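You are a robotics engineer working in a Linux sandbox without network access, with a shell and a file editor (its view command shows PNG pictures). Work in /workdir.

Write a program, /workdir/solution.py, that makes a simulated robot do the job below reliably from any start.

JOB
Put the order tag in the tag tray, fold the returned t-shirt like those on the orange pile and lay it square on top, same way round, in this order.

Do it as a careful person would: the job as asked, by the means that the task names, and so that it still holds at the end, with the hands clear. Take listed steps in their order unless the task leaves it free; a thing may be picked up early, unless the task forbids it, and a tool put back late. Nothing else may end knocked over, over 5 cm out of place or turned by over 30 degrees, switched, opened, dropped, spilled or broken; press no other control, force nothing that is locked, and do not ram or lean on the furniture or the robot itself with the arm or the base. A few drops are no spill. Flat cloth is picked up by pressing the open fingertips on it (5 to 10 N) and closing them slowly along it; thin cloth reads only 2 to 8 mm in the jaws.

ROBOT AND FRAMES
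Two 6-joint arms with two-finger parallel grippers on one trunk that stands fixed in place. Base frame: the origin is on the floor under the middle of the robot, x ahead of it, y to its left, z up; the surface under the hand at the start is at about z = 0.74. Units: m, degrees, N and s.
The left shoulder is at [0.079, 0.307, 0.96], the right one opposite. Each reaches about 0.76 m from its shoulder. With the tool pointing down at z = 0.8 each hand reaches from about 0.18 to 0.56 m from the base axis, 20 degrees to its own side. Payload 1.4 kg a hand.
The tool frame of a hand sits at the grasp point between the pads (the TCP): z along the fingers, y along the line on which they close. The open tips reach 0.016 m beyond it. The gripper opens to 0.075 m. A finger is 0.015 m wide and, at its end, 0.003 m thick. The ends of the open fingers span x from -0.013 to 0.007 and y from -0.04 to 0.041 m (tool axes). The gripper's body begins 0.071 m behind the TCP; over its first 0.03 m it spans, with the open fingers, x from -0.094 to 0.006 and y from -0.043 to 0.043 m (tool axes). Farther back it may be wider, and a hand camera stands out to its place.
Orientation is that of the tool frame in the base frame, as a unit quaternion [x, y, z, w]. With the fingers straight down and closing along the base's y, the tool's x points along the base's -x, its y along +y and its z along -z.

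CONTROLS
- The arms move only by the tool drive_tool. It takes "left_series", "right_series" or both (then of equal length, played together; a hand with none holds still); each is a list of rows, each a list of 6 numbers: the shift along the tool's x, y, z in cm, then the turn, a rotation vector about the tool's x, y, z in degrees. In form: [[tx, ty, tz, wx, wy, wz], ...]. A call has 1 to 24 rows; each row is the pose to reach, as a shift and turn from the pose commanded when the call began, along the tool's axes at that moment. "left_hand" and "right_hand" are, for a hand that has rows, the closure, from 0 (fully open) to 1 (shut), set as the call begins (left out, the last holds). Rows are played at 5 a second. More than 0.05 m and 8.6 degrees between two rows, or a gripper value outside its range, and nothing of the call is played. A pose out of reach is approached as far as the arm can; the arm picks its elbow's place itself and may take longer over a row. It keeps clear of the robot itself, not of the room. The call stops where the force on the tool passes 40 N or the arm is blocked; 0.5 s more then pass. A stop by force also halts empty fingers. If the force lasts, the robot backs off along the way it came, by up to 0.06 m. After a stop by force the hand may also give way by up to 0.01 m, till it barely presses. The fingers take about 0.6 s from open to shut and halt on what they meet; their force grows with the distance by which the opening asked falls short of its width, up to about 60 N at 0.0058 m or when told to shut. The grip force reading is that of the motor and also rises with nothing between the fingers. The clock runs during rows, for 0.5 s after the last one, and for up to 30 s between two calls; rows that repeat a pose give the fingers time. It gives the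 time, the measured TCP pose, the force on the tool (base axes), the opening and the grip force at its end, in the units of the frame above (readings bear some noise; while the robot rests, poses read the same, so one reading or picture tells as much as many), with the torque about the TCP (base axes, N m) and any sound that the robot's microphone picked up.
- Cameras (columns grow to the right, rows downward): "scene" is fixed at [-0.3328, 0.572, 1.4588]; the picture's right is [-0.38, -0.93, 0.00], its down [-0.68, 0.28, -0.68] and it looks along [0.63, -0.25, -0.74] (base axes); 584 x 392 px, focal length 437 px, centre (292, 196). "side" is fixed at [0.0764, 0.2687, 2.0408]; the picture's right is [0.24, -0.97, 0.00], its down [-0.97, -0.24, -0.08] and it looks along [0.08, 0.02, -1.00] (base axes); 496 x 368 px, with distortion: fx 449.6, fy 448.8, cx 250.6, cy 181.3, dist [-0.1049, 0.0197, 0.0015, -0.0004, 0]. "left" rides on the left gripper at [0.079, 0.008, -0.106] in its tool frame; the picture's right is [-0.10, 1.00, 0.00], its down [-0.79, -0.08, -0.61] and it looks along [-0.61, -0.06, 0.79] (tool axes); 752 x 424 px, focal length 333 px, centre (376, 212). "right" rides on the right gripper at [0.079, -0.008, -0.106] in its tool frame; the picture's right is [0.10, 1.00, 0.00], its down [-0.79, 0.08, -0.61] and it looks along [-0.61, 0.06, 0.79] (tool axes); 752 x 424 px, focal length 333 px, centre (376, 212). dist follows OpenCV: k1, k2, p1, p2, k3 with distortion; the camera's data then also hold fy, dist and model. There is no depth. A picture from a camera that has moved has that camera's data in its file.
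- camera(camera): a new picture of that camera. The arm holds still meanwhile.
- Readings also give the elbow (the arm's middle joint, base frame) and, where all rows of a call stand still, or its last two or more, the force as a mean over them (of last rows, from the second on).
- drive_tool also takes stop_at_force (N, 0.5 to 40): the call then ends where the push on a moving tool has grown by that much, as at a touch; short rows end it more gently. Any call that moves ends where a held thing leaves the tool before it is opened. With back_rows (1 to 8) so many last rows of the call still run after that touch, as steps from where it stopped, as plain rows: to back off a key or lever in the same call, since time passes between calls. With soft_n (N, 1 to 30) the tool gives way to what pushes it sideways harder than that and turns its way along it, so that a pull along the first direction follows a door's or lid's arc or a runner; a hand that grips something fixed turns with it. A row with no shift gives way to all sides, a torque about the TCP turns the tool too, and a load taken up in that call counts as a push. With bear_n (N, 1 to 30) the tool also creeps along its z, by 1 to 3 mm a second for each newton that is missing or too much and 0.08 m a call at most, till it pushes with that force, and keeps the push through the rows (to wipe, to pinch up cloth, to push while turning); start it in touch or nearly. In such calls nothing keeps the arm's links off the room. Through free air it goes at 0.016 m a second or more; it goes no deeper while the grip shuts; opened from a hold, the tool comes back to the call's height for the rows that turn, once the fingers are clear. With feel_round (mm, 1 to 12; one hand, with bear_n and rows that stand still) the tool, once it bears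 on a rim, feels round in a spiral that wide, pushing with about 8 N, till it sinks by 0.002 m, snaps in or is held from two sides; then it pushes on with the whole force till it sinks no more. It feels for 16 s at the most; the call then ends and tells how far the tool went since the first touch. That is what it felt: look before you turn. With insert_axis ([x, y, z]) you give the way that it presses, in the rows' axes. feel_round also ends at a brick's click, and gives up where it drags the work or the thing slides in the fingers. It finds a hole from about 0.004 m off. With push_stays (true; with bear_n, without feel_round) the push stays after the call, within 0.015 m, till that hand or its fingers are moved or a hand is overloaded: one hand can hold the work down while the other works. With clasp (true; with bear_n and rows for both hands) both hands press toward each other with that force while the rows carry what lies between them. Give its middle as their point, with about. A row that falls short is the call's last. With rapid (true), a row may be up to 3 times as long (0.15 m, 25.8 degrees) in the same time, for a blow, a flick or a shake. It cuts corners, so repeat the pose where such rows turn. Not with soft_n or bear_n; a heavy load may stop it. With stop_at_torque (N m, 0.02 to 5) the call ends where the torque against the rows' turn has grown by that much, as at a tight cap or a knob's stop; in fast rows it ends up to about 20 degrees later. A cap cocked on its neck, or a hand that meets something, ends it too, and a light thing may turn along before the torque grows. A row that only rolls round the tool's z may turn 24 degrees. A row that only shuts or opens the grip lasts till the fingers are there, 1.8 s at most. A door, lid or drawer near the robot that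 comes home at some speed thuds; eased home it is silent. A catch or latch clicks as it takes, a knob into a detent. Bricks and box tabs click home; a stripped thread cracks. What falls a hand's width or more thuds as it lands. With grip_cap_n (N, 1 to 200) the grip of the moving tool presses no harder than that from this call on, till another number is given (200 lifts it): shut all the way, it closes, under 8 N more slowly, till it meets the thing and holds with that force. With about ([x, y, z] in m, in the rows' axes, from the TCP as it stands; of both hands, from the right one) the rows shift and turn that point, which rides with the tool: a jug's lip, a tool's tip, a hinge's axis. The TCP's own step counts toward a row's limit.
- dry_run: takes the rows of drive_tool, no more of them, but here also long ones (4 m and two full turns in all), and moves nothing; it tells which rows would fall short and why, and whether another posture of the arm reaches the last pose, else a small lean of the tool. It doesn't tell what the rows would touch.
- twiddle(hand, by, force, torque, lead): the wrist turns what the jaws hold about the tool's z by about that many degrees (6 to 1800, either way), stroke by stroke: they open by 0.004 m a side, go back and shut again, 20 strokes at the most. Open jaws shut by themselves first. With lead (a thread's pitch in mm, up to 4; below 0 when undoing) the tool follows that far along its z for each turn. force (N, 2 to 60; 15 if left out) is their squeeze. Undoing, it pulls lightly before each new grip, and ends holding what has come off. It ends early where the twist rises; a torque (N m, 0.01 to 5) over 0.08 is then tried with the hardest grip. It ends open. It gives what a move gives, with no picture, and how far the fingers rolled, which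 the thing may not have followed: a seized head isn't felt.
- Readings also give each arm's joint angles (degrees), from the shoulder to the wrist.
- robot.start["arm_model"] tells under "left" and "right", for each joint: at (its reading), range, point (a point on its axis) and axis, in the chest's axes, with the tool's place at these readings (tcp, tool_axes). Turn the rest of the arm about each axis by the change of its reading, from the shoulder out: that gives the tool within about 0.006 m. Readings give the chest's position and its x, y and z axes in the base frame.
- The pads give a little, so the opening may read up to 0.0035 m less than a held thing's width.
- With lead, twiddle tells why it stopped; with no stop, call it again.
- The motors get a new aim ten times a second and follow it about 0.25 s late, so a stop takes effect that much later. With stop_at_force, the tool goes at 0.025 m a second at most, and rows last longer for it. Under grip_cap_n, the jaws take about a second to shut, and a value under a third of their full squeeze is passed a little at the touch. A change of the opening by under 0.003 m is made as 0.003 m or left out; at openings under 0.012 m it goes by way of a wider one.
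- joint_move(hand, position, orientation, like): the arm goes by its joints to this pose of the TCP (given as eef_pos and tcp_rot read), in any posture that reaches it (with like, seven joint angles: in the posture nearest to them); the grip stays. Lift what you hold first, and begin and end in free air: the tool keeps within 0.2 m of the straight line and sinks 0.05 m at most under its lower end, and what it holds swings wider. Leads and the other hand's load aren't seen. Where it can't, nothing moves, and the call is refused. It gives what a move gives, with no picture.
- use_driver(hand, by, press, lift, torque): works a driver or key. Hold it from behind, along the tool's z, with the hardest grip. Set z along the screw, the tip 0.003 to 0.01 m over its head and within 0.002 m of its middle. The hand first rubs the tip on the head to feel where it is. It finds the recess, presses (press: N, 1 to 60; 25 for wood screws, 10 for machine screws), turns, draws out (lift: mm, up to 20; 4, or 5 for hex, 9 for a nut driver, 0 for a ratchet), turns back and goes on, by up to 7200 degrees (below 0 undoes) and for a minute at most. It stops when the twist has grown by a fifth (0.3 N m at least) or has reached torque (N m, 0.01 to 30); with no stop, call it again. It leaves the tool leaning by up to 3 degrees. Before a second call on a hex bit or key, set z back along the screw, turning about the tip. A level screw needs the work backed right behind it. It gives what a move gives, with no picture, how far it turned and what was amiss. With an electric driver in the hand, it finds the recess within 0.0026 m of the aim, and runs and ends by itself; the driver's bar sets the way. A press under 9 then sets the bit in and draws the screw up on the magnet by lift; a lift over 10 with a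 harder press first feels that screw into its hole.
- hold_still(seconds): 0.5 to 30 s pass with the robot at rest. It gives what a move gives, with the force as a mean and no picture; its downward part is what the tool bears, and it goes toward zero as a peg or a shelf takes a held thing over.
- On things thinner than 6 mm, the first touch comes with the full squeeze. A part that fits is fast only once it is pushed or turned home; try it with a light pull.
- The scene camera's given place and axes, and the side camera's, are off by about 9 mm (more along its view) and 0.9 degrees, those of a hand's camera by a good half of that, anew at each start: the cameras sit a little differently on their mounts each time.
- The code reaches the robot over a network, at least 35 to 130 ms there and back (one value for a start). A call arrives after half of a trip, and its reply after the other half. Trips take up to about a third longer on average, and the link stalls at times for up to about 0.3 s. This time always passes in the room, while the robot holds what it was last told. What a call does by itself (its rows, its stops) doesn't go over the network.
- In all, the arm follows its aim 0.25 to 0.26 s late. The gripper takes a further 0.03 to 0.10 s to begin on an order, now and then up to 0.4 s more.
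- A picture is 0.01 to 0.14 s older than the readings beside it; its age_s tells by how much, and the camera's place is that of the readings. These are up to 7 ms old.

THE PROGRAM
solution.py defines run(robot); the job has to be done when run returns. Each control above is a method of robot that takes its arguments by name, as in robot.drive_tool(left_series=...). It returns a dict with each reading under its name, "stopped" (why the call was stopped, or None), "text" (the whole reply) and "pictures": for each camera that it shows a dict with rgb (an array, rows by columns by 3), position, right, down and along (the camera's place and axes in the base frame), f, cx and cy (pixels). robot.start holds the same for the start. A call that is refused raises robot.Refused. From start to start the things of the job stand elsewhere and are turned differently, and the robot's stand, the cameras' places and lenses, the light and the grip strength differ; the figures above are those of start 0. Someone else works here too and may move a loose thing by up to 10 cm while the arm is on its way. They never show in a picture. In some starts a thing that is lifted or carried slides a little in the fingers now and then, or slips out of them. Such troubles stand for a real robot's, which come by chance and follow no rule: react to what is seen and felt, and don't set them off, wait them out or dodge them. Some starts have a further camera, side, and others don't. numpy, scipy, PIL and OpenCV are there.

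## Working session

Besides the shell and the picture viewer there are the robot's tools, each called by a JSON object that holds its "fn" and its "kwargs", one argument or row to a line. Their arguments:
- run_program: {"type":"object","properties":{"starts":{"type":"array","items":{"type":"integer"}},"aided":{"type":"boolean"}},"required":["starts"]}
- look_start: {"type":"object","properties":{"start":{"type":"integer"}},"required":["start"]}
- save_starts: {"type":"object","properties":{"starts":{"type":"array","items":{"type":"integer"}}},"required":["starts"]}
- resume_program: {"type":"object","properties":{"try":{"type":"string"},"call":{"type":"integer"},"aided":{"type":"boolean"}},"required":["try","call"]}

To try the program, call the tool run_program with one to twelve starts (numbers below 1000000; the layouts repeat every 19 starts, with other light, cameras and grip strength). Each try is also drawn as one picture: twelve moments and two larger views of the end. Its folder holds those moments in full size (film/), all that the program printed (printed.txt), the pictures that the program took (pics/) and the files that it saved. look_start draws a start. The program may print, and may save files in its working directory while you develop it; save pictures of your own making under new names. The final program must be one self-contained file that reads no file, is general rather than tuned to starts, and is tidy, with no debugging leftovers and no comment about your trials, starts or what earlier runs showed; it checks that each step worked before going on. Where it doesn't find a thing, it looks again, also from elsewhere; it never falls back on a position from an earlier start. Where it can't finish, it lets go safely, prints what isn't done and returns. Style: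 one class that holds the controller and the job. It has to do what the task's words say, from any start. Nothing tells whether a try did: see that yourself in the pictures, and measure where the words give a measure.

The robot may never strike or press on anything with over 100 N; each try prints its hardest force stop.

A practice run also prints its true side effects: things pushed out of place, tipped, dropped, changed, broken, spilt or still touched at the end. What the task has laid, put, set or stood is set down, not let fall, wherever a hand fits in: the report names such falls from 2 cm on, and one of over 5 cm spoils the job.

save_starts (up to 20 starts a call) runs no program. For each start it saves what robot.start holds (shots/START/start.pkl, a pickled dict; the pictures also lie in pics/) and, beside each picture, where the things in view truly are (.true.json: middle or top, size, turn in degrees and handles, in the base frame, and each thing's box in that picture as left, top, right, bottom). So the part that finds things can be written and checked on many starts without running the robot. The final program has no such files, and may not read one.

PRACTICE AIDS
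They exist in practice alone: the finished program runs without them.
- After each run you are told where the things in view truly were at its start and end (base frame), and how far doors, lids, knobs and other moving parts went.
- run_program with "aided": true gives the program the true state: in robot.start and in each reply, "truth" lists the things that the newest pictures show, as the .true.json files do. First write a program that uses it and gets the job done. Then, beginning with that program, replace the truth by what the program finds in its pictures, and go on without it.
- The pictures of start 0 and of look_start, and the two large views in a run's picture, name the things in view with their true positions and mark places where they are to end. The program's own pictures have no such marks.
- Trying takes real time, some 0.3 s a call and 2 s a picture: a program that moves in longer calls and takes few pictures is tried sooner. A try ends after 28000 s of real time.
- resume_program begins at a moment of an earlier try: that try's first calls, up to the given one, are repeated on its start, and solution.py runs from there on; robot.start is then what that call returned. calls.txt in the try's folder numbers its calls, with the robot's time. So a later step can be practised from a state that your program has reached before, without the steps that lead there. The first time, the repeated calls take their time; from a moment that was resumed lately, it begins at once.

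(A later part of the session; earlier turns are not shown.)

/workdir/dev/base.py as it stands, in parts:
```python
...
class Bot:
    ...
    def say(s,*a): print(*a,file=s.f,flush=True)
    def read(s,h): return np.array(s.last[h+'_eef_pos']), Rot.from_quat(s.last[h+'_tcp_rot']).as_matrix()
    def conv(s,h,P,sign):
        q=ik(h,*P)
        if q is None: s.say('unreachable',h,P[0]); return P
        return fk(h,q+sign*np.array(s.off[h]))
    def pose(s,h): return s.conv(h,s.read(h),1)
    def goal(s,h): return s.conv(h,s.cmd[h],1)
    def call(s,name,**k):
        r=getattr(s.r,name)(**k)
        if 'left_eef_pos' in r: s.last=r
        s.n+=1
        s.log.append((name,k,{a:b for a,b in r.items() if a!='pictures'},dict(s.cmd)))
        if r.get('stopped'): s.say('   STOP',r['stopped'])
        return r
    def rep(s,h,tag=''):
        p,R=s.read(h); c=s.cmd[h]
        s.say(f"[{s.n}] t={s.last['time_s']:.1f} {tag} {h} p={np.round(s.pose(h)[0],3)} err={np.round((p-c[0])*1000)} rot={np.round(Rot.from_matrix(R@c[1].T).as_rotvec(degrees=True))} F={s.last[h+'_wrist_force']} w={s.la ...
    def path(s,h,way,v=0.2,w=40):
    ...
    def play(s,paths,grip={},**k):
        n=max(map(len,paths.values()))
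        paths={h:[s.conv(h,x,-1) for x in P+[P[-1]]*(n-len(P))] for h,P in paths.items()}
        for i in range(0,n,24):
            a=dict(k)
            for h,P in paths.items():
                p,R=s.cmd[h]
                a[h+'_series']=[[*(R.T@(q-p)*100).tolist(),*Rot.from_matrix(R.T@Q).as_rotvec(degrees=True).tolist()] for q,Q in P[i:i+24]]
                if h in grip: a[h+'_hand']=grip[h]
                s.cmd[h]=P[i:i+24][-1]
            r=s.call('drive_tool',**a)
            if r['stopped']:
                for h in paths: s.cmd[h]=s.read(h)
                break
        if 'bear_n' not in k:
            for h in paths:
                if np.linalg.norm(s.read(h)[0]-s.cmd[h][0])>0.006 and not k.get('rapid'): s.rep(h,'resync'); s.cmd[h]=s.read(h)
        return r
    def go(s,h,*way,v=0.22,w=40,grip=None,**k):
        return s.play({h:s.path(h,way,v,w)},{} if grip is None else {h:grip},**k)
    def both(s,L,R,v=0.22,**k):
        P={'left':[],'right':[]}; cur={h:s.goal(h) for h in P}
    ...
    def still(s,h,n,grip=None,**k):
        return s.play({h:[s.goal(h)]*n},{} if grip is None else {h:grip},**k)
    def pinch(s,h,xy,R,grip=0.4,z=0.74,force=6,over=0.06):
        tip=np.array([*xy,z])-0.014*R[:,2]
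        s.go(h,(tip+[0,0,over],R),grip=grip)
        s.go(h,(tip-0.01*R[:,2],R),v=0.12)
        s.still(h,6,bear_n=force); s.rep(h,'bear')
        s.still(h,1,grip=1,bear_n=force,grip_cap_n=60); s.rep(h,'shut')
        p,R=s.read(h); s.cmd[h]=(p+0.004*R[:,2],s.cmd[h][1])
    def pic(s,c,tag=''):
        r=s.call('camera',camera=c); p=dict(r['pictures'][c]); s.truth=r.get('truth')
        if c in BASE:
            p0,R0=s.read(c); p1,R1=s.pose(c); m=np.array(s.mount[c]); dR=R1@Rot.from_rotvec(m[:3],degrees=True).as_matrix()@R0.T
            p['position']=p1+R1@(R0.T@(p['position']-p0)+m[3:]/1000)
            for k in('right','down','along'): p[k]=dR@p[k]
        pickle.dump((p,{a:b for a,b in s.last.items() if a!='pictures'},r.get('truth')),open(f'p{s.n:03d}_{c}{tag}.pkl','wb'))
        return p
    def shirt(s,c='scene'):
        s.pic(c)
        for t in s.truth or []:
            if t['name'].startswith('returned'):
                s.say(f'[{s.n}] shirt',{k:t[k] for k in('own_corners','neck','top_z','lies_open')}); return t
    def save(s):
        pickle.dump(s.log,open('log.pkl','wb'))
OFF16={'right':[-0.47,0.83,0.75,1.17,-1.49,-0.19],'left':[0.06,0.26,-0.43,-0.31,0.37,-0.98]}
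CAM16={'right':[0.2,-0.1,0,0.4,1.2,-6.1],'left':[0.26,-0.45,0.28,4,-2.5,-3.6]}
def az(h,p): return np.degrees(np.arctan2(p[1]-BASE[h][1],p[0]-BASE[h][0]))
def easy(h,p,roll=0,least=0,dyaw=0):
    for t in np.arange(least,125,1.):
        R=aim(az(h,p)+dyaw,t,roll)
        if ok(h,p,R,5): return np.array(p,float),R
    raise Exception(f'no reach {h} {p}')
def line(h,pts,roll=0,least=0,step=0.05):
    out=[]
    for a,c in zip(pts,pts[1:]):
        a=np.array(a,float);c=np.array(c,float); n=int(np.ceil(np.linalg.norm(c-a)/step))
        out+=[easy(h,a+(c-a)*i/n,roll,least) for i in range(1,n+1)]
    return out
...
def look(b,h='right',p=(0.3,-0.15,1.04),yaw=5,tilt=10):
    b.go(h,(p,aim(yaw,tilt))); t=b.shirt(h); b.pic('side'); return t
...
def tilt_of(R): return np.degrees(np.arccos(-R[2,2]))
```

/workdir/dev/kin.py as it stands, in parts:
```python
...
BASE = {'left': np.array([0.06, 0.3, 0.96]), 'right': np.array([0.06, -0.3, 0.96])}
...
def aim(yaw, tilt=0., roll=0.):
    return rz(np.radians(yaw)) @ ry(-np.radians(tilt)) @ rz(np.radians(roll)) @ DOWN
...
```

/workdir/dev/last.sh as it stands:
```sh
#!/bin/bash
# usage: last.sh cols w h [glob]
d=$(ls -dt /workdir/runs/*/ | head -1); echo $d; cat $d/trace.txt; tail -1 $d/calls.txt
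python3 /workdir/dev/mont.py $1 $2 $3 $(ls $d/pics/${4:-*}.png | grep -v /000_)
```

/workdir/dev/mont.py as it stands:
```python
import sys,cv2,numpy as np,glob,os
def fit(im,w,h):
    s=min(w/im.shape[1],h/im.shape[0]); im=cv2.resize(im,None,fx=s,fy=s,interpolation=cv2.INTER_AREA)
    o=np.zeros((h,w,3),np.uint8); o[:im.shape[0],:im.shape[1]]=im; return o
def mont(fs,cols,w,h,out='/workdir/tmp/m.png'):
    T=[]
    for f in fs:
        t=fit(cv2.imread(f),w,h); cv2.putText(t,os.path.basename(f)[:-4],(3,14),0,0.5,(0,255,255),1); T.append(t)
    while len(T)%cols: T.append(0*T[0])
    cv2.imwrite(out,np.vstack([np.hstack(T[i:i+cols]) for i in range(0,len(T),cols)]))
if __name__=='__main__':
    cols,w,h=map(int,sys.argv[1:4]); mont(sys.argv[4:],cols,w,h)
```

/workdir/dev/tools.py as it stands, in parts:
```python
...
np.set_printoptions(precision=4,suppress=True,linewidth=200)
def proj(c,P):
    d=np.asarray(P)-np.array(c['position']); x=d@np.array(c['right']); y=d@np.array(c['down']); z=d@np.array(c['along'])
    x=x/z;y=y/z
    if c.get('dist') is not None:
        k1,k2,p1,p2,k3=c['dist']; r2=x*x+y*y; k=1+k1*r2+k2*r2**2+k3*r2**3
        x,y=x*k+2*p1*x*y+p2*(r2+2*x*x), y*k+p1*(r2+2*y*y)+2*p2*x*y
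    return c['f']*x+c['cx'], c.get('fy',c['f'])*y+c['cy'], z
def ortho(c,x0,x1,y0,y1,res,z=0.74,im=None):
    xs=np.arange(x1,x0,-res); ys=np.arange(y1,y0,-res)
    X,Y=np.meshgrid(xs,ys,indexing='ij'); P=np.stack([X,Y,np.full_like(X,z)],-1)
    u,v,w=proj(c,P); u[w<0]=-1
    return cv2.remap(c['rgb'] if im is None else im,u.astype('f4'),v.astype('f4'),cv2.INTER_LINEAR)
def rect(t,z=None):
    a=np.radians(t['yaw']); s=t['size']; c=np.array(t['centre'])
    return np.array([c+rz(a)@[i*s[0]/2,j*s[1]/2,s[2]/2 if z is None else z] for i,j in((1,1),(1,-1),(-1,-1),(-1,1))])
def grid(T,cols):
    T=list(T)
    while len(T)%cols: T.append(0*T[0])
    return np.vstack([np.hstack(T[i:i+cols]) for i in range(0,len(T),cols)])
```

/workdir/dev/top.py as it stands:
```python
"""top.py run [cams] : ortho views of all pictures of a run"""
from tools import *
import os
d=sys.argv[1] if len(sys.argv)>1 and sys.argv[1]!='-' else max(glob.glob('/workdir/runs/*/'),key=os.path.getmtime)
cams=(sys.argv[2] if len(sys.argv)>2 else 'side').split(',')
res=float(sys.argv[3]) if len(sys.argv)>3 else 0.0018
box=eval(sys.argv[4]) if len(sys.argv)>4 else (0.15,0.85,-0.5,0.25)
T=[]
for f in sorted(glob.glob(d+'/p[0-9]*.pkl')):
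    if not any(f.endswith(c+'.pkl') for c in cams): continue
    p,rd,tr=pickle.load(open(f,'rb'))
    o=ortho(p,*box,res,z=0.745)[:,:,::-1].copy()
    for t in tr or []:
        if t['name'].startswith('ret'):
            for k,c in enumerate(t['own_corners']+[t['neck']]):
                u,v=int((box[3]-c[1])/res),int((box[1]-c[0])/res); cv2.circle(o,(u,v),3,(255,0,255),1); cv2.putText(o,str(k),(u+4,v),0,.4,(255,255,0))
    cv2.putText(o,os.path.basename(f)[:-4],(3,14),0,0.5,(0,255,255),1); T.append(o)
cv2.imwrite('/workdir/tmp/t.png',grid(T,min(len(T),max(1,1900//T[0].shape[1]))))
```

View /workdir/tmp/m.png

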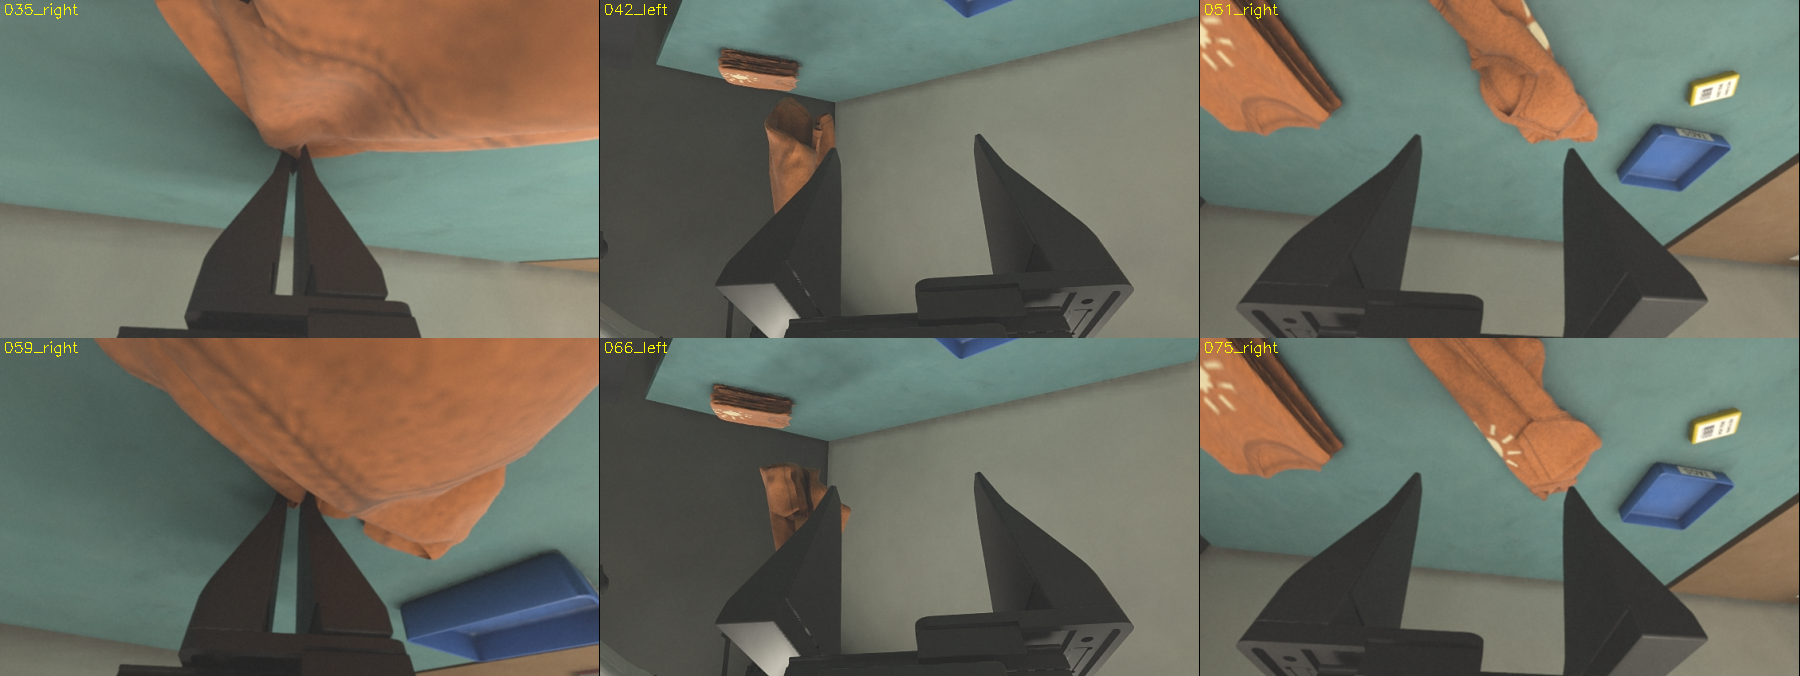

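View /workdir/tmp/t.png

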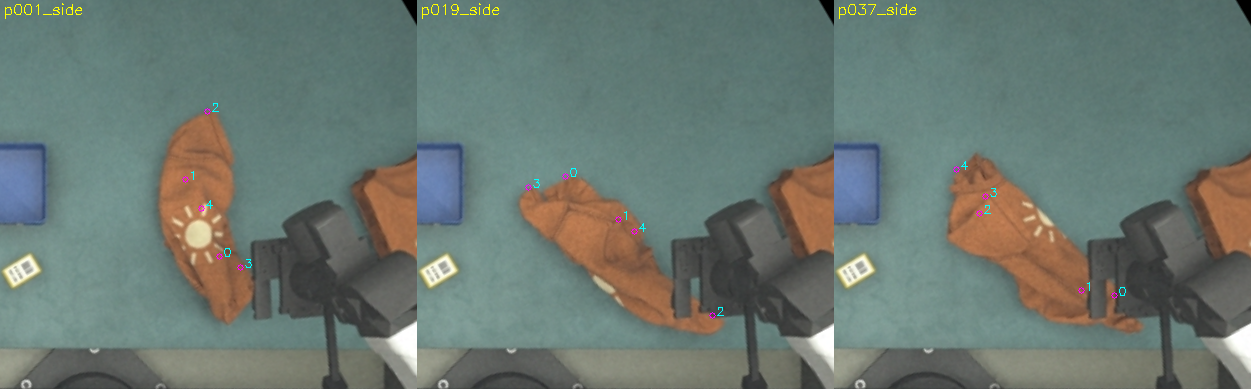

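```bash
cd /workdir; cat >> dev/base.py <<'E'
def pull(b,h,g,to,up=0.08,roll=0,z=0.74,grip=0.4,end=0.02,v=0.2):
    g=np.array([*g[:2],0.76]); to=np.array([*to[:2],0.754+end])
    t=max(tilt_of(easy(h,g+[0,0,.06])[1]),tilt_of(easy(h,g)[1]))
    b.pinch(h,g[:2],aim(az(h,g),t,0) if not roll else aim(az(h,g)+roll,t),z=z,grip=grip); b.pic(h)
    p=b.goal(h)[0]
    b.go(h,*line(h,[p,p+(to-p)*0.25+[0,0,up],p+(to-p)*0.6+[0,0,up],to],least=min(t,15)),v=v); b.rep(h,'pulled')
    b.still(h,1,grip=0.3); b.go(h,*line(h,[b.goal(h)[0],b.goal(h)[0]+[0,0,0.08]],least=tilt_of(b.goal(h)[1])))
def away(b,h='right'):
    b.go(h,([0.28,-0.45,1.04],aim(-20,12)) if h=='right' else ([0.25,0.45,1.05],aim(20,15)),grip=0); return b.shirt('side')
E
cat > dev/e3.py <<'E'
def run(robot):
    b=Bot(robot,OFF16,CAM16); h='right'
    t=b.shirt('side')
    pull(b,h,(0.487,-0.015),(0.62,-0.2),up=0.15,z=0.76)
    t=away(b)
    b.save()
E
cat dev/kin.py dev/base.py dev/e3.py > solution.py
```

```text
(no output)
```

{"fn": "resume_program", "kwargs": {
  "try": "runs/007_start16",
  "call": 57,
  "aided": true
}}

```text
start 16: the program crashed; ended at 117 s after 9 calls; force stops 0; side effects: none; picture: runs/008_start16/film.png
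truly, at the start (base frame, m): order tag middle [0.368, 0.208, 0.749], turned 31.0 degrees; tray top [0.52, 0.24, 0.744], turned -90.0 degrees; returned t-shirt middle [0.528, -0.106, 0.762], its own corners (two of the hem, then the upper outer ends) [[0.482, -0.136, 0.743], [0.531, -0.099, 0.742], [0.57, -0.162, 0.741], [0.468, 0.001, 0.742]], the middle of its top edge [0.568, -0.064, 0.742], 22% lying open; tag tray middle [0.52, 0.24, 0.757], turned -90.0 degrees; folded orange t-shirt middle [0.461, -0.491, 0.792], turned -69.0 degrees; folded orange t-shirt middle [0.467, -0.498, 0.771], turned -68.0 degrees; folded orange t-shirt middle [0.47, -0.488, 0.75], turned -71.0 degrees
truly, at the end (base frame, m): order tag middle [0.368, 0.208, 0.749], turned 31.0 degrees; tray top [0.52, 0.24, 0.744], turned -90.0 degrees; returned t-shirt middle [0.42, -0.097, 0.758], its own corners (two of the hem, then the upper outer ends) [[0.326, -0.251, 0.773], [0.331, -0.194, 0.741], [0.466, -0.008, 0.741], [0.507, -0.035, 0.785]], the middle of its top edge [0.562, 0.009, 0.767], 31% lying open; tag tray middle [0.52, 0.24, 0.757], turned -90.0 degrees; ear plug box middle [0.38, 0.773, 0.783], turned -88.0 degrees
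Traceback (most recent call last):
  File "solution.py", line 160, in run
    pull(b,h,(0.487,-0.015),(0.62,-0.2),up=0.15,z=0.76)
    ~~~~^^^^^^^^^^^^^^^^^^^^^^^^^^^^^^^^^^^^^^^^^^^^^^^
  File "solution.py", line 154, in pull
    b.still(h,1,grip=0.3); b.go(h,*line(h,[b.goal(h)[0],b.goal(h)[0]+[0,0,0.08]],least=tilt_of(b.goal(h)[1])))
                           ~~~~^^^^^^^^^^^^^^^^^^^^^^^^^^^^^^^^^^^^^^^^^^^^^^^^^^^^^^^^^^^^^^^^^^^^^^^^^^^^^^^
  File "solution.py", line 90, in go
    return s.play({h:s.path(h,way,v,w)},{} if grip is None else {h:grip},**k)
           ~~~~~~^^^^^^^^^^^^^^^^^^^^^^^^^^^^^^^^^^^^^^^^^^^^^^^^^^^^^^^^^^^^
  File "solution.py", line 81, in play
    r=s.call('drive_tool',**a)
  File "solution.py", line 53, in call
    r=getattr(s.r,name)(**k)
Refused: row 1 steps farther than a row can; nothing moved
```

```bash
cd /workdir; dev/last.sh 3 600 338 "0[2-9]*[tf]"; python3 dev/top.py
```

```text
/workdir/runs/008_start16/
[1] shirt {'own_corners': [[0.318, -0.255, 0.771], [0.327, -0.196, 0.741], [0.466, -0.011, 0.741], [0.496, -0.023, 0.786]], 'neck': [0.544, 0.029, 0.755], 'top_z': 0.792, 'lies_open': 0.33}
[2] t=109.4 resync right p=[ 0.489 -0.019  0.838] err=[ 4. -3.  4.] rot=[ 0. -1. -1.] F=[-2.8, -2.1, 0.3] w=0.0451 g=0.0
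[4] t=112.4 bear right p=[ 0.482 -0.017  0.766] err=[ -1.   1. -18.] rot=[-1.  1.  0.] F=[2.4, 0.5, 1.9] w=0.0451 g=0.1
[5] t=114.6 shut right p=[ 0.484 -0.016  0.758] err=[  1.   1. -26.] rot=[-1.  1.  1.] F=[-3.0, -4.1, 6.0] w=0.0048 g=54.6
[7] t=116.2 resync right p=[ 0.501 -0.041  0.834] err=[-124.  160.   58.] rot=[-4. 11. 21.] F=[-0.6, 1.2, -0.8] w=0.0048 g=54.9
[7] t=116.2 pulled right p=[ 0.501 -0.041  0.834] err=[0. 0. 0.] rot=[0. 0. 0.] F=[-0.6, 1.2, -0.8] w=0.0048 g=54.9
unreachable right [ 0.5093 -0.027   0.8514]
[8] t=117.4 resync right p=[ 0.509 -0.027  0.851] err=[5. 2. 7.] rot=[ 1. -1. -0.] F=[-1.4, -0.5, 0.0] w=0.0522 g=0.1
unreachable right [ 0.5093 -0.027   0.8514]
unreachable right [ 0.5093 -0.027   0.8514]
unreachable right [ 0.5093 -0.027   0.8514]
unreachable right [ 0.5093 -0.027   0.8514]
65 117.4 s drive_tool
```

View /workdir/tmp/t.png

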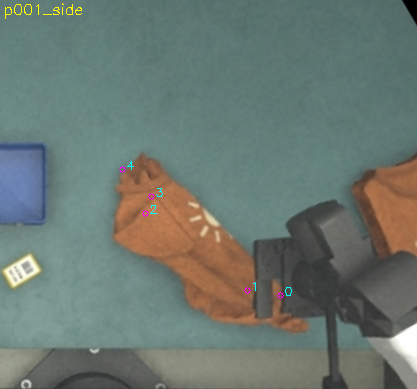

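```bash
cd /workdir; python3 - <<'E'
import re
s=open('dev/base.py').read()
s=s.replace("""s.rep(h,'resync'); s.cmd[h]=s.read(h)""","""
                    s.rep(h,'resync')
                    if np.linalg.norm(s.read(h)[0]-s.cmd[h][0])>0.025: s.say([l for l in r['text'].split('\\n') if not l.startswith(('left_','right_','chest','time'))])
                    s.cmd[h]=s.read(h)""")
s+='''
def run(robot):
    b=Bot(robot,OFF16,CAM16)
    try: main(b)
    except Exception:
        import traceback; b.say(traceback.format_exc())
    b.save()
'''
open('dev/base.py','w').write(s)
s=open('dev/kin.py').read()
s=s.replace("q[2]>28","q[2]>38")
open('dev/kin.py','w').write(s)
E
cat > dev/e3.py <<'E'
def tip(t,k,d=0.02):
    c=np.array(t['own_corners'][k]); u=np.array(t['centre'])-c; u[2]=0; return c+d*u/np.linalg.norm(u)
def main(b):
    h='right'
    pull(b,h,(0.487,-0.015),(0.58,-0.24),up=0.17,z=0.76)
    t=away(b)
    g=tip(t,2,0.015); b.pinch('left',g[:2],easy('left',[*g[:2],0.82])[1],z=g[2]-0.002); b.pic('left')
    p=b.goal('left')[0]; b.go('left',*line('left',[p,[0.45,0.08,0.9]],least=15))
    t=b.shirt('side')
    g=tip(t,3,0.015); b.pinch(h,g[:2],easy(h,[*g[:2],0.82])[1],z=min(g[2]-0.002,0.76)); b.pic(h)
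    def two(x,z,w,yc=-0.1): return easy('left',[x,yc+w/2,z],least=10),easy('right',[x,yc-w/2,z],least=10)
    def mv(*pts,**k):
        W=[two(*p) for p in pts]; b.both([w[0] for w in W],[w[1] for w in W],**k); b.rep('left'); b.rep('right')
    mv((0.5,0.92,0.36),(0.5,1.05,0.38),(0.5,1.15,0.40),(0.5,1.23,0.42))
    b.shirt('side')
    mv((0.5,1.23,0.46)); b.shirt('side')
    mv((0.6,1.17,0.45),(0.5,1.03,0.45),(0.4,0.9,0.45),(0.3,0.8,0.45),(0.27,0.77,0.45))
    b.play({h:[b.goal(h)] for h in BASE},{h:0.3 for h in BASE})
    mv((0.28,0.9,0.45)); away(b,'left'); away(b)
    look(b)
E
cat dev/kin.py dev/base.py dev/e3.py > solution.py
```

```text
(no output)
```

{"fn": "resume_program", "kwargs": {
  "try": "runs/007_start16",
  "call": 57,
  "aided": true
}}

```text
start 16: the program ran to its end; ended at 162 s after 36 calls; force stops 0; side effects: none; picture: runs/009_start16/film.png
truly, at the start (base frame, m): order tag middle [0.368, 0.208, 0.749], turned 31.0 degrees; tray top [0.52, 0.24, 0.744], turned -90.0 degrees; returned t-shirt middle [0.528, -0.106, 0.762], its own corners (two of the hem, then the upper outer ends) [[0.482, -0.136, 0.743], [0.531, -0.099, 0.742], [0.57, -0.162, 0.741], [0.468, 0.001, 0.742]], the middle of its top edge [0.568, -0.064, 0.742], 22% lying open; tag tray middle [0.52, 0.24, 0.757], turned -90.0 degrees; folded orange t-shirt middle [0.461, -0.491, 0.792], turned -69.0 degrees; folded orange t-shirt middle [0.467, -0.498, 0.771], turned -68.0 degrees; folded orange t-shirt middle [0.47, -0.488, 0.75], turned -71.0 degrees
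truly, at the end (base frame, m): order tag middle [0.368, 0.208, 0.749], turned 31.0 degrees; tray top [0.52, 0.24, 0.744], turned -90.0 degrees; returned t-shirt middle [0.323, -0.257, 0.755], its own corners (two of the hem, then the upper outer ends) [[0.489, -0.267, 0.742], [0.382, -0.056, 0.743], [0.292, -0.275, 0.764], [0.273, -0.391, 0.766]], the middle of its top edge [0.282, -0.324, 0.785], 47% lying open
```

```bash
cd /workdir; dev/last.sh 3 600 338 "0[2-9]*[tf]"; python3 dev/top.py
```

```text
/workdir/runs/009_start16/
[3] t=112.2 bear right p=[ 0.487 -0.02   0.769] err=[  4.  -2. -14.] rot=[-1.  0. -1.] F=[-3.5, -2.4, 0.6] w=0.0451 g=0.2
[4] t=114.6 shut right p=[ 0.489 -0.017  0.758] err=[  6.   1. -25.] rot=[-1.  0. -0.] F=[-0.4, 0.4, 6.7] w=0.0048 g=55.0
[6] t=119.2 pulled right p=[ 0.579 -0.238  0.775] err=[-1.  2.  1.] rot=[-0.  0.  0.] F=[-4.1, -0.1, 0.4] w=0.0048 g=55.4
[10] shirt {'own_corners': [[0.344, -0.224, 0.773], [0.383, -0.174, 0.742], [0.558, -0.11, 0.751], [0.588, -0.241, 0.77]], 'neck': [0.644, -0.238, 0.777], 'top_z': 0.817, 'lies_open': 0.31}
[13] t=130.7 bear left p=[ 0.544 -0.114  0.757] err=[ 7. -3. -9.] rot=[0. 1. 1.] F=[-4.9, 3.4, 3.5] w=0.0451 g=0.0
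[14] t=132.4 shut left p=[ 0.546 -0.117  0.757] err=[  9.  -5. -10.] rot=[0. 0. 1.] F=[-5.0, 5.0, 6.6] w=0.0024 g=54.8
[17] shirt {'own_corners': [[0.367, -0.225, 0.773], [0.378, -0.163, 0.742], [0.449, 0.075, 0.883], [0.557, -0.016, 0.759]], 'neck': [0.587, 0.024, 0.759], 'top_z': 0.885, 'lies_open': 0.34}
[20] t=141.6 bear right p=[ 0.541 -0.024  0.764] err=[  5.   3. -15.] rot=[-0. -0. -1.] F=[-4.2, -2.4, 0.3] w=0.0449 g=0.0
[21] t=143.8 shut right p=[ 0.545 -0.022  0.756] err=[  9.   6. -24.] rot=[-0. -0. -0.] F=[-2.5, -2.2, 5.7] w=0.0032 g=54.8
[23] t=148.0 resync left p=[0.497 0.091 1.229] err=[ -3. -19.  -1.] rot=[-3.  1. -4.] F=[3.0, -7.5, 2.7] w=0.0024 g=54.9
[23] t=148.0 resync right p=[ 0.499 -0.286  1.23 ] err=[-2. 24. -0.] rot=[4. 0. 5.] F=[-1.4, 7.8, -2.5] w=0.0032 g=54.8
[23] t=148.0  left p=[0.497 0.091 1.229] err=[0. 0. 0.] rot=[0. 0. 0.] F=[3.0, -7.5, 2.7] w=0.0024 g=54.9
[23] t=148.0  right p=[ 0.499 -0.286  1.23 ] err=[0. 0. 0.] rot=[0. 0. 0.] F=[-1.4, 7.8, -2.5] w=0.0032 g=54.8
[24] shirt {'own_corners': [[0.505, -0.268, 0.882], [0.542, -0.013, 0.904], [0.502, 0.077, 1.226], [0.516, -0.272, 1.23]], 'neck': [0.511, -0.188, 1.257], 'top_z': 1.279, 'lies_open': 0.14}
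[25] t=149.1 resync left p=[0.495 0.107 1.238] err=[ -5. -23.   8.] rot=[-4. -0. -5.] F=[2.1, -16.6, 2.2] w=0.0024 g=54.7
[25] t=149.1 resync right p=[ 0.499 -0.306  1.231] err=[-2. 24.  1.] rot=[ 4. -0.  5.] F=[1.6, 16.2, 1.1] w=0.0036 g=54.5
[25] t=149.1  left p=[0.495 0.107 1.238] err=[0. 0. 0.] rot=[0. 0. 0.] F=[2.1, -16.6, 2.2] w=0.0024 g=54.7
[25] t=149.1  right p=[ 0.499 -0.306  1.231] err=[0. 0. 0.] rot=[0. 0. 0.] F=[1.6, 16.2, 1.1] w=0.0036 g=54.5
[26] shirt {'own_corners': [[0.5, -0.252, 0.884], [0.526, -0.005, 0.925], [0.498, 0.09, 1.235], [0.516, -0.29, 1.231]], 'neck': [0.512, -0.196, 1.255], 'top_z': 1.28, 'lies_open': 0.16}
[27] t=153.3 resync left p=[0.288 0.108 0.78 ] err=[ 18. -17.  10.] rot=[-16.  -0.  10.] F=[-0.8, -23.5, 0.2] w=0.0029 g=54.9
["left joints allow a turn about the tool's z of: [100.0, -120.0]", "right joints allow a turn about the tool's z of: [130.0, -120.0]"]
[27] t=153.3 resync right p=[ 0.255 -0.329  0.78 ] err=[-15.  -7.  10.] rot=[ 13.   1. -12.] F=[2.9, 24.3, 1.0] w=0.0032 g=55.3
[27] t=153.3  left p=[0.288 0.108 0.78 ] err=[0. 0. 0.] rot=[0. 0. 0.] F=[-0.8, -23.5, 0.2] w=0.0029 g=54.9
[27] t=153.3  right p=[ 0.255 -0.329  0.78 ] err=[0. 0. 0.] rot=[0. 0. 0.] F=[2.9, 24.3, 1.0] w=0.0032 g=55.3
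[28] t=154.5 resync left p=[0.269 0.191 0.771] err=[-19.  83. -10.] rot=[23.  2. -0.] F=[-0.1, -0.1, 0.1] w=0.0525 g=0.1
["left joints allow a turn about the tool's z of: [90.0, -120.0]", "right joints allow a turn about the tool's z of: [110.0, -120.0]"]
[28] t=154.5 resync right p=[ 0.26  -0.397  0.778] err=[  6. -68.  -2.] rot=[-21.   1.   1.] F=[1.0, -0.1, 0.8] w=0.0525 g=0.1
["left joints allow a turn about the tool's z of: [90.0, -120.0]", "right joints allow a turn about the tool's z of: [110.0, -120.0]"]
[29] t=155.8 resync left p=[0.282 0.127 0.894] err=[ 2.  2. -6.] rot=[1. 0. 0.] F=[-0.6, 0.0, -1.2] w=0.0525 g=0.0
[29] t=155.8  left p=[0.282 0.127 0.894] err=[0. 0. 0.] rot=[0. 0. 0.] F=[-0.6, 0.0, -1.2] w=0.0525 g=0.0
[29] t=155.8  right p=[ 0.281 -0.324  0.897] err=[ 1.  1. -3.] rot=[-1. -0.  1.] F=[-1.8, -0.6, -1.0] w=0.0525 g=0.0
[31] shirt {'own_corners': [[0.489, -0.267, 0.742], [0.382, -0.056, 0.743], [0.292, -0.275, 0.764], [0.273, -0.391, 0.766]], 'neck': [0.282, -0.324, 0.785], 'top_z': 0.81, 'lies_open': 0.47}
[33] shirt {'own_corners': [[0.489, -0.267, 0.742], [0.382, -0.056, 0.743], [0.292, -0.275, 0.764], [0.273, -0.391, 0.766]], 'neck': [0.282, -0.324, 0.785], 'top_z': 0.81, 'lies_open': 0.47}
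[35] shirt {'own_corners': [[0.489, -0.267, 0.742], [0.382, -0.056, 0.743], [0.292, -0.275, 0.764], [0.273, -0.391, 0.766]], 'neck': [0.282, -0.324, 0.785], 'top_z': 0.81, 'lies_open': 0.47}
93 162.0 s camera
```

View /workdir/tmp/t.png

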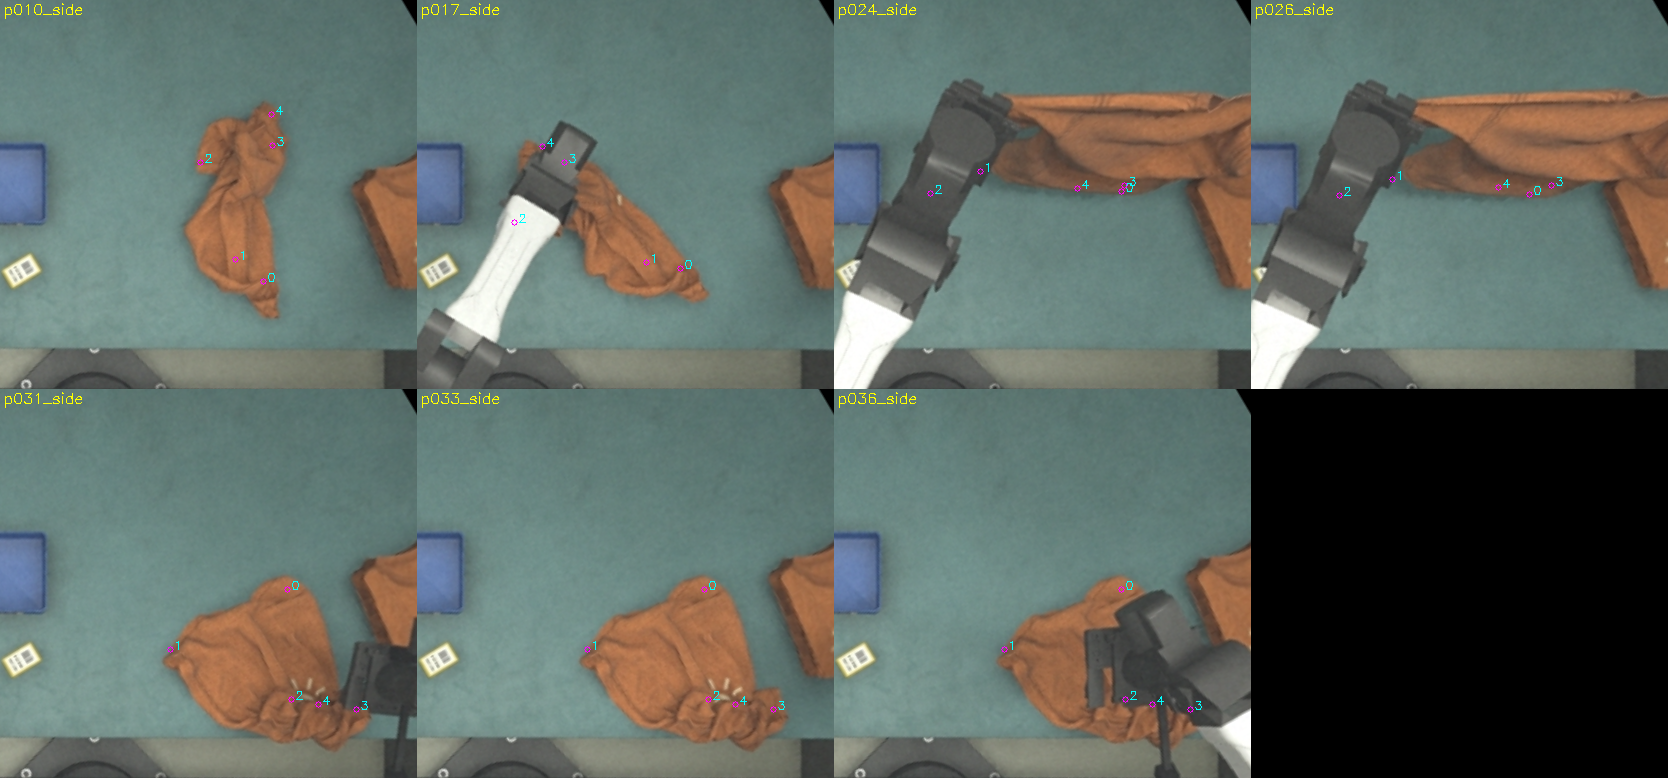

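```bash
cd /workdir; python3 - <<'E'
s=open('dev/base.py').read()
a=s.index("        if 'bear_n' not in k:"); b=s.index("        return r\n    def go")
s=s[:a]+"""        for h in paths:
            if np.linalg.norm(s.read(h)[0]-s.cmd[h][0])>0.04: s.rep(h,'far'); s.say([l for l in r['text'].split('\\n') if not l.startswith(('left','right','chest','time'))])
"""+s[b:]
a=s.index("    def pinch("); b=s.index("    def pic(")
s=s[:a]+"""    def pinch(s,h,xy,R,grip=0.4,z=0.74,deep=0.013,over=0.06):
        tip=np.array([*xy,0.74])-0.014*R[:,2]
        P=s.path(h,[(tip+[0,0,over],R)],0.24,42); c=s.cmd[h]; s.cmd[h]=s.conv(h,P[-1],-1)
        P+=s.path(h,[(tip+[0,0,0.015],R)],0.15)+[(tip+[0,0,0.003],R),(tip-[0,0,deep],R)]; s.cmd[h]=c
        s.play({h:P},{h:grip}); s.rep(h,'press')
        s.still(h,1,grip=1,grip_cap_n=60); s.rep(h,'shut')
"""+s[b:]
s+='''
def proj(c,P):
    d=np.asarray(P)-np.array(c['position']); x=d@np.array(c['right']); y=d@np.array(c['down']); z=d@np.array(c['along'])
    x=x/z;y=y/z
    if c.get('dist') is not None:
        k1,k2,p1,p2,k3=c['dist']; r2=x*x+y*y; k=1+k1*r2+k2*r2**2+k3*r2**3
        x,y=x*k+2*p1*x*y+p2*(r2+2*x*x), y*k+p1*(r2+2*y*y)+2*p2*x*y
    return c['f']*x+c['cx'], c.get('fy',c['f'])*y+c['cy'], z
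def cloud(b,t):
    c=b.pic('side'); X,Y=np.meshgrid(np.arange(0.2,0.85,0.002),np.arange(-0.42,0.3,0.002),indexing='ij')
    u,v,w=proj(c,np.stack([X,Y,0*X+0.745],-1)); im=cv2.GaussianBlur(cv2.remap(c['rgb'],u.astype('f4'),v.astype('f4'),1).astype('f4'),(0,0),1)+4
    m=np.log(im[...,0]/im[...,1])>0.2; n,cc=cv2.connectedComponents(m.astype('u1'))
    P=np.c_[X[m],Y[m]]; k=cc[m][np.linalg.norm(P-t['centre'][:2],axis=1).argmin()]
    return np.c_[X[cc==k],Y[cc==k]]
def extreme(P,near,r=0.06,inset=0.018):
    Q=P[np.linalg.norm(P-near[:2],axis=1)<r]; e=Q[np.linalg.norm(Q-P.mean(0),axis=1).argmax()]
    u=P[np.linalg.norm(P-e,axis=1)<0.04].mean(0)-e; return e+inset*u/np.linalg.norm(u)
def two(x,z,w,yc=-0.1): return easy('left',[x,yc+w/2,z],least=10),easy('right',[x,yc-w/2,z],least=10)
def mv(b,*pts,**k):
    W=[two(*p) for p in pts]; b.both([w[0] for w in W],[w[1] for w in W],**k)
def stretch(b,x,z,w,wmax=0.56):
    while True:
        mv(b,(x,z,w)); gap=b.pose('left')[0][1]-b.pose('right')[0][1]; f=(b.last['right_wrist_force'][1]-b.last['left_wrist_force'][1])/2
        b.say('stretch',round(w,3),round(gap,3),round(f,1))
        if w-gap>0.012 or w>wmax: return gap
        w+=0.025
def spread(b,x0,x1,yc=-0.1,L=0.44):
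    w=min(0.2,b.goal('left')[0][1]-b.goal('right')[0][1]); w=max(w,0.17)
    mv(b,(0.47,0.92,w),(0.48,1.08,w),(0.48,1.24,w)); w=stretch(b,0.48,1.24,w+0.03)-0.005
    b.shirt('side')
    P={h:[(b.goal(h)[0]+[0,0,dz],b.goal(h)[1]) for dz in(-.1,0,-.1,0,0)] for h in BASE}; b.play(P,rapid=True)
    b.shirt('side')
    mv(b,*[(x0+(x1-x0)*f,0.76+L*(1-f)**1.15+0.012,w) for f in np.linspace(0,1,7)]); b.rep('left'); b.rep('right')
    b.play({h:[b.goal(h)] for h in BASE},{h:0.3 for h in BASE})
    mv(b,(x1+0.01,0.88,w)); b.both([([0.25,0.45,1.05],aim(20,15))],[([0.25,-0.5,1.04],aim(-40,15))],grip={h:0 for h in BASE})
    return b.shirt('side')
'''
open('dev/base.py','w').write(s)
E
cat > dev/e3.py <<'E'
def tip(t,k,d=0.02):
    c=np.array(t['own_corners'][k]); u=np.array(t['centre'])-c; u[2]=0; return c+d*u/np.linalg.norm(u)
def take(b,h,g): b.pinch(h,g[:2],easy(h,[*g[:2],0.82],least=5)[1]); b.pic(h)
def main(b):
    h='right'
    pull(b,h,(0.487,-0.015),(0.58,-0.24),up=0.17,z=0.76)
    t=away(b)
    take(b,'left',tip(t,2,0.015))
    p=b.goal('left')[0]; b.go('left',*line('left',[p,[0.45,0.08,0.9]],least=15))
    t=b.shirt('side')
    take(b,h,tip(t,3,0.015))
    t=spread(b,0.56,0.28,L=0.36)
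    for it in range(2):
        P=cloud(b,t); C=np.array(t['own_corners'])[[0,1] if it==0 else [2,3]]; C=C[np.argsort(-C[:,1])]
        G=[extreme(P,c) for c in C]; b.say('grasps',G)
        take(b,'left',G[0]); take(b,'right',G[1])
        t=spread(b,0.64,0.27)
        look(b); away(b)
        break
E
cat dev/kin.py dev/base.py dev/e3.py > solution.py
```

```text
(no output)
```

{"fn": "resume_program", "kwargs": {
  "try": "runs/007_start16",
  "call": 57,
  "aided": true
}}

```text
start 16: the program ran to its end; ended at 199 s after 79 calls; force stops 0; side effects: none; picture: runs/010_start16/film.png
truly, at the start (base frame, m): order tag middle [0.368, 0.208, 0.749], turned 31.0 degrees; tray top [0.52, 0.24, 0.744], turned -90.0 degrees; returned t-shirt middle [0.528, -0.106, 0.762], its own corners (two of the hem, then the upper outer ends) [[0.482, -0.136, 0.743], [0.531, -0.099, 0.742], [0.57, -0.162, 0.741], [0.468, 0.001, 0.742]], the middle of its top edge [0.568, -0.064, 0.742], 22% lying open; tag tray middle [0.52, 0.24, 0.757], turned -90.0 degrees; folded orange t-shirt middle [0.461, -0.491, 0.792], turned -69.0 degrees; folded orange t-shirt middle [0.467, -0.498, 0.771], turned -68.0 degrees; folded orange t-shirt middle [0.47, -0.488, 0.75], turned -71.0 degrees
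truly, at the end (base frame, m): tray top [0.52, 0.24, 0.744], turned -90.0 degrees; returned t-shirt middle [0.292, 0.216, 0.737], its own corners (two of the hem, then the upper outer ends) [[0.34, 0.11, 0.75], [0.419, 0.1, 0.742], [0.423, 0.177, 0.75], [0.207, 0.248, 0.542]], the middle of its top edge [0.259, 0.32, 0.742], 28% lying open
```

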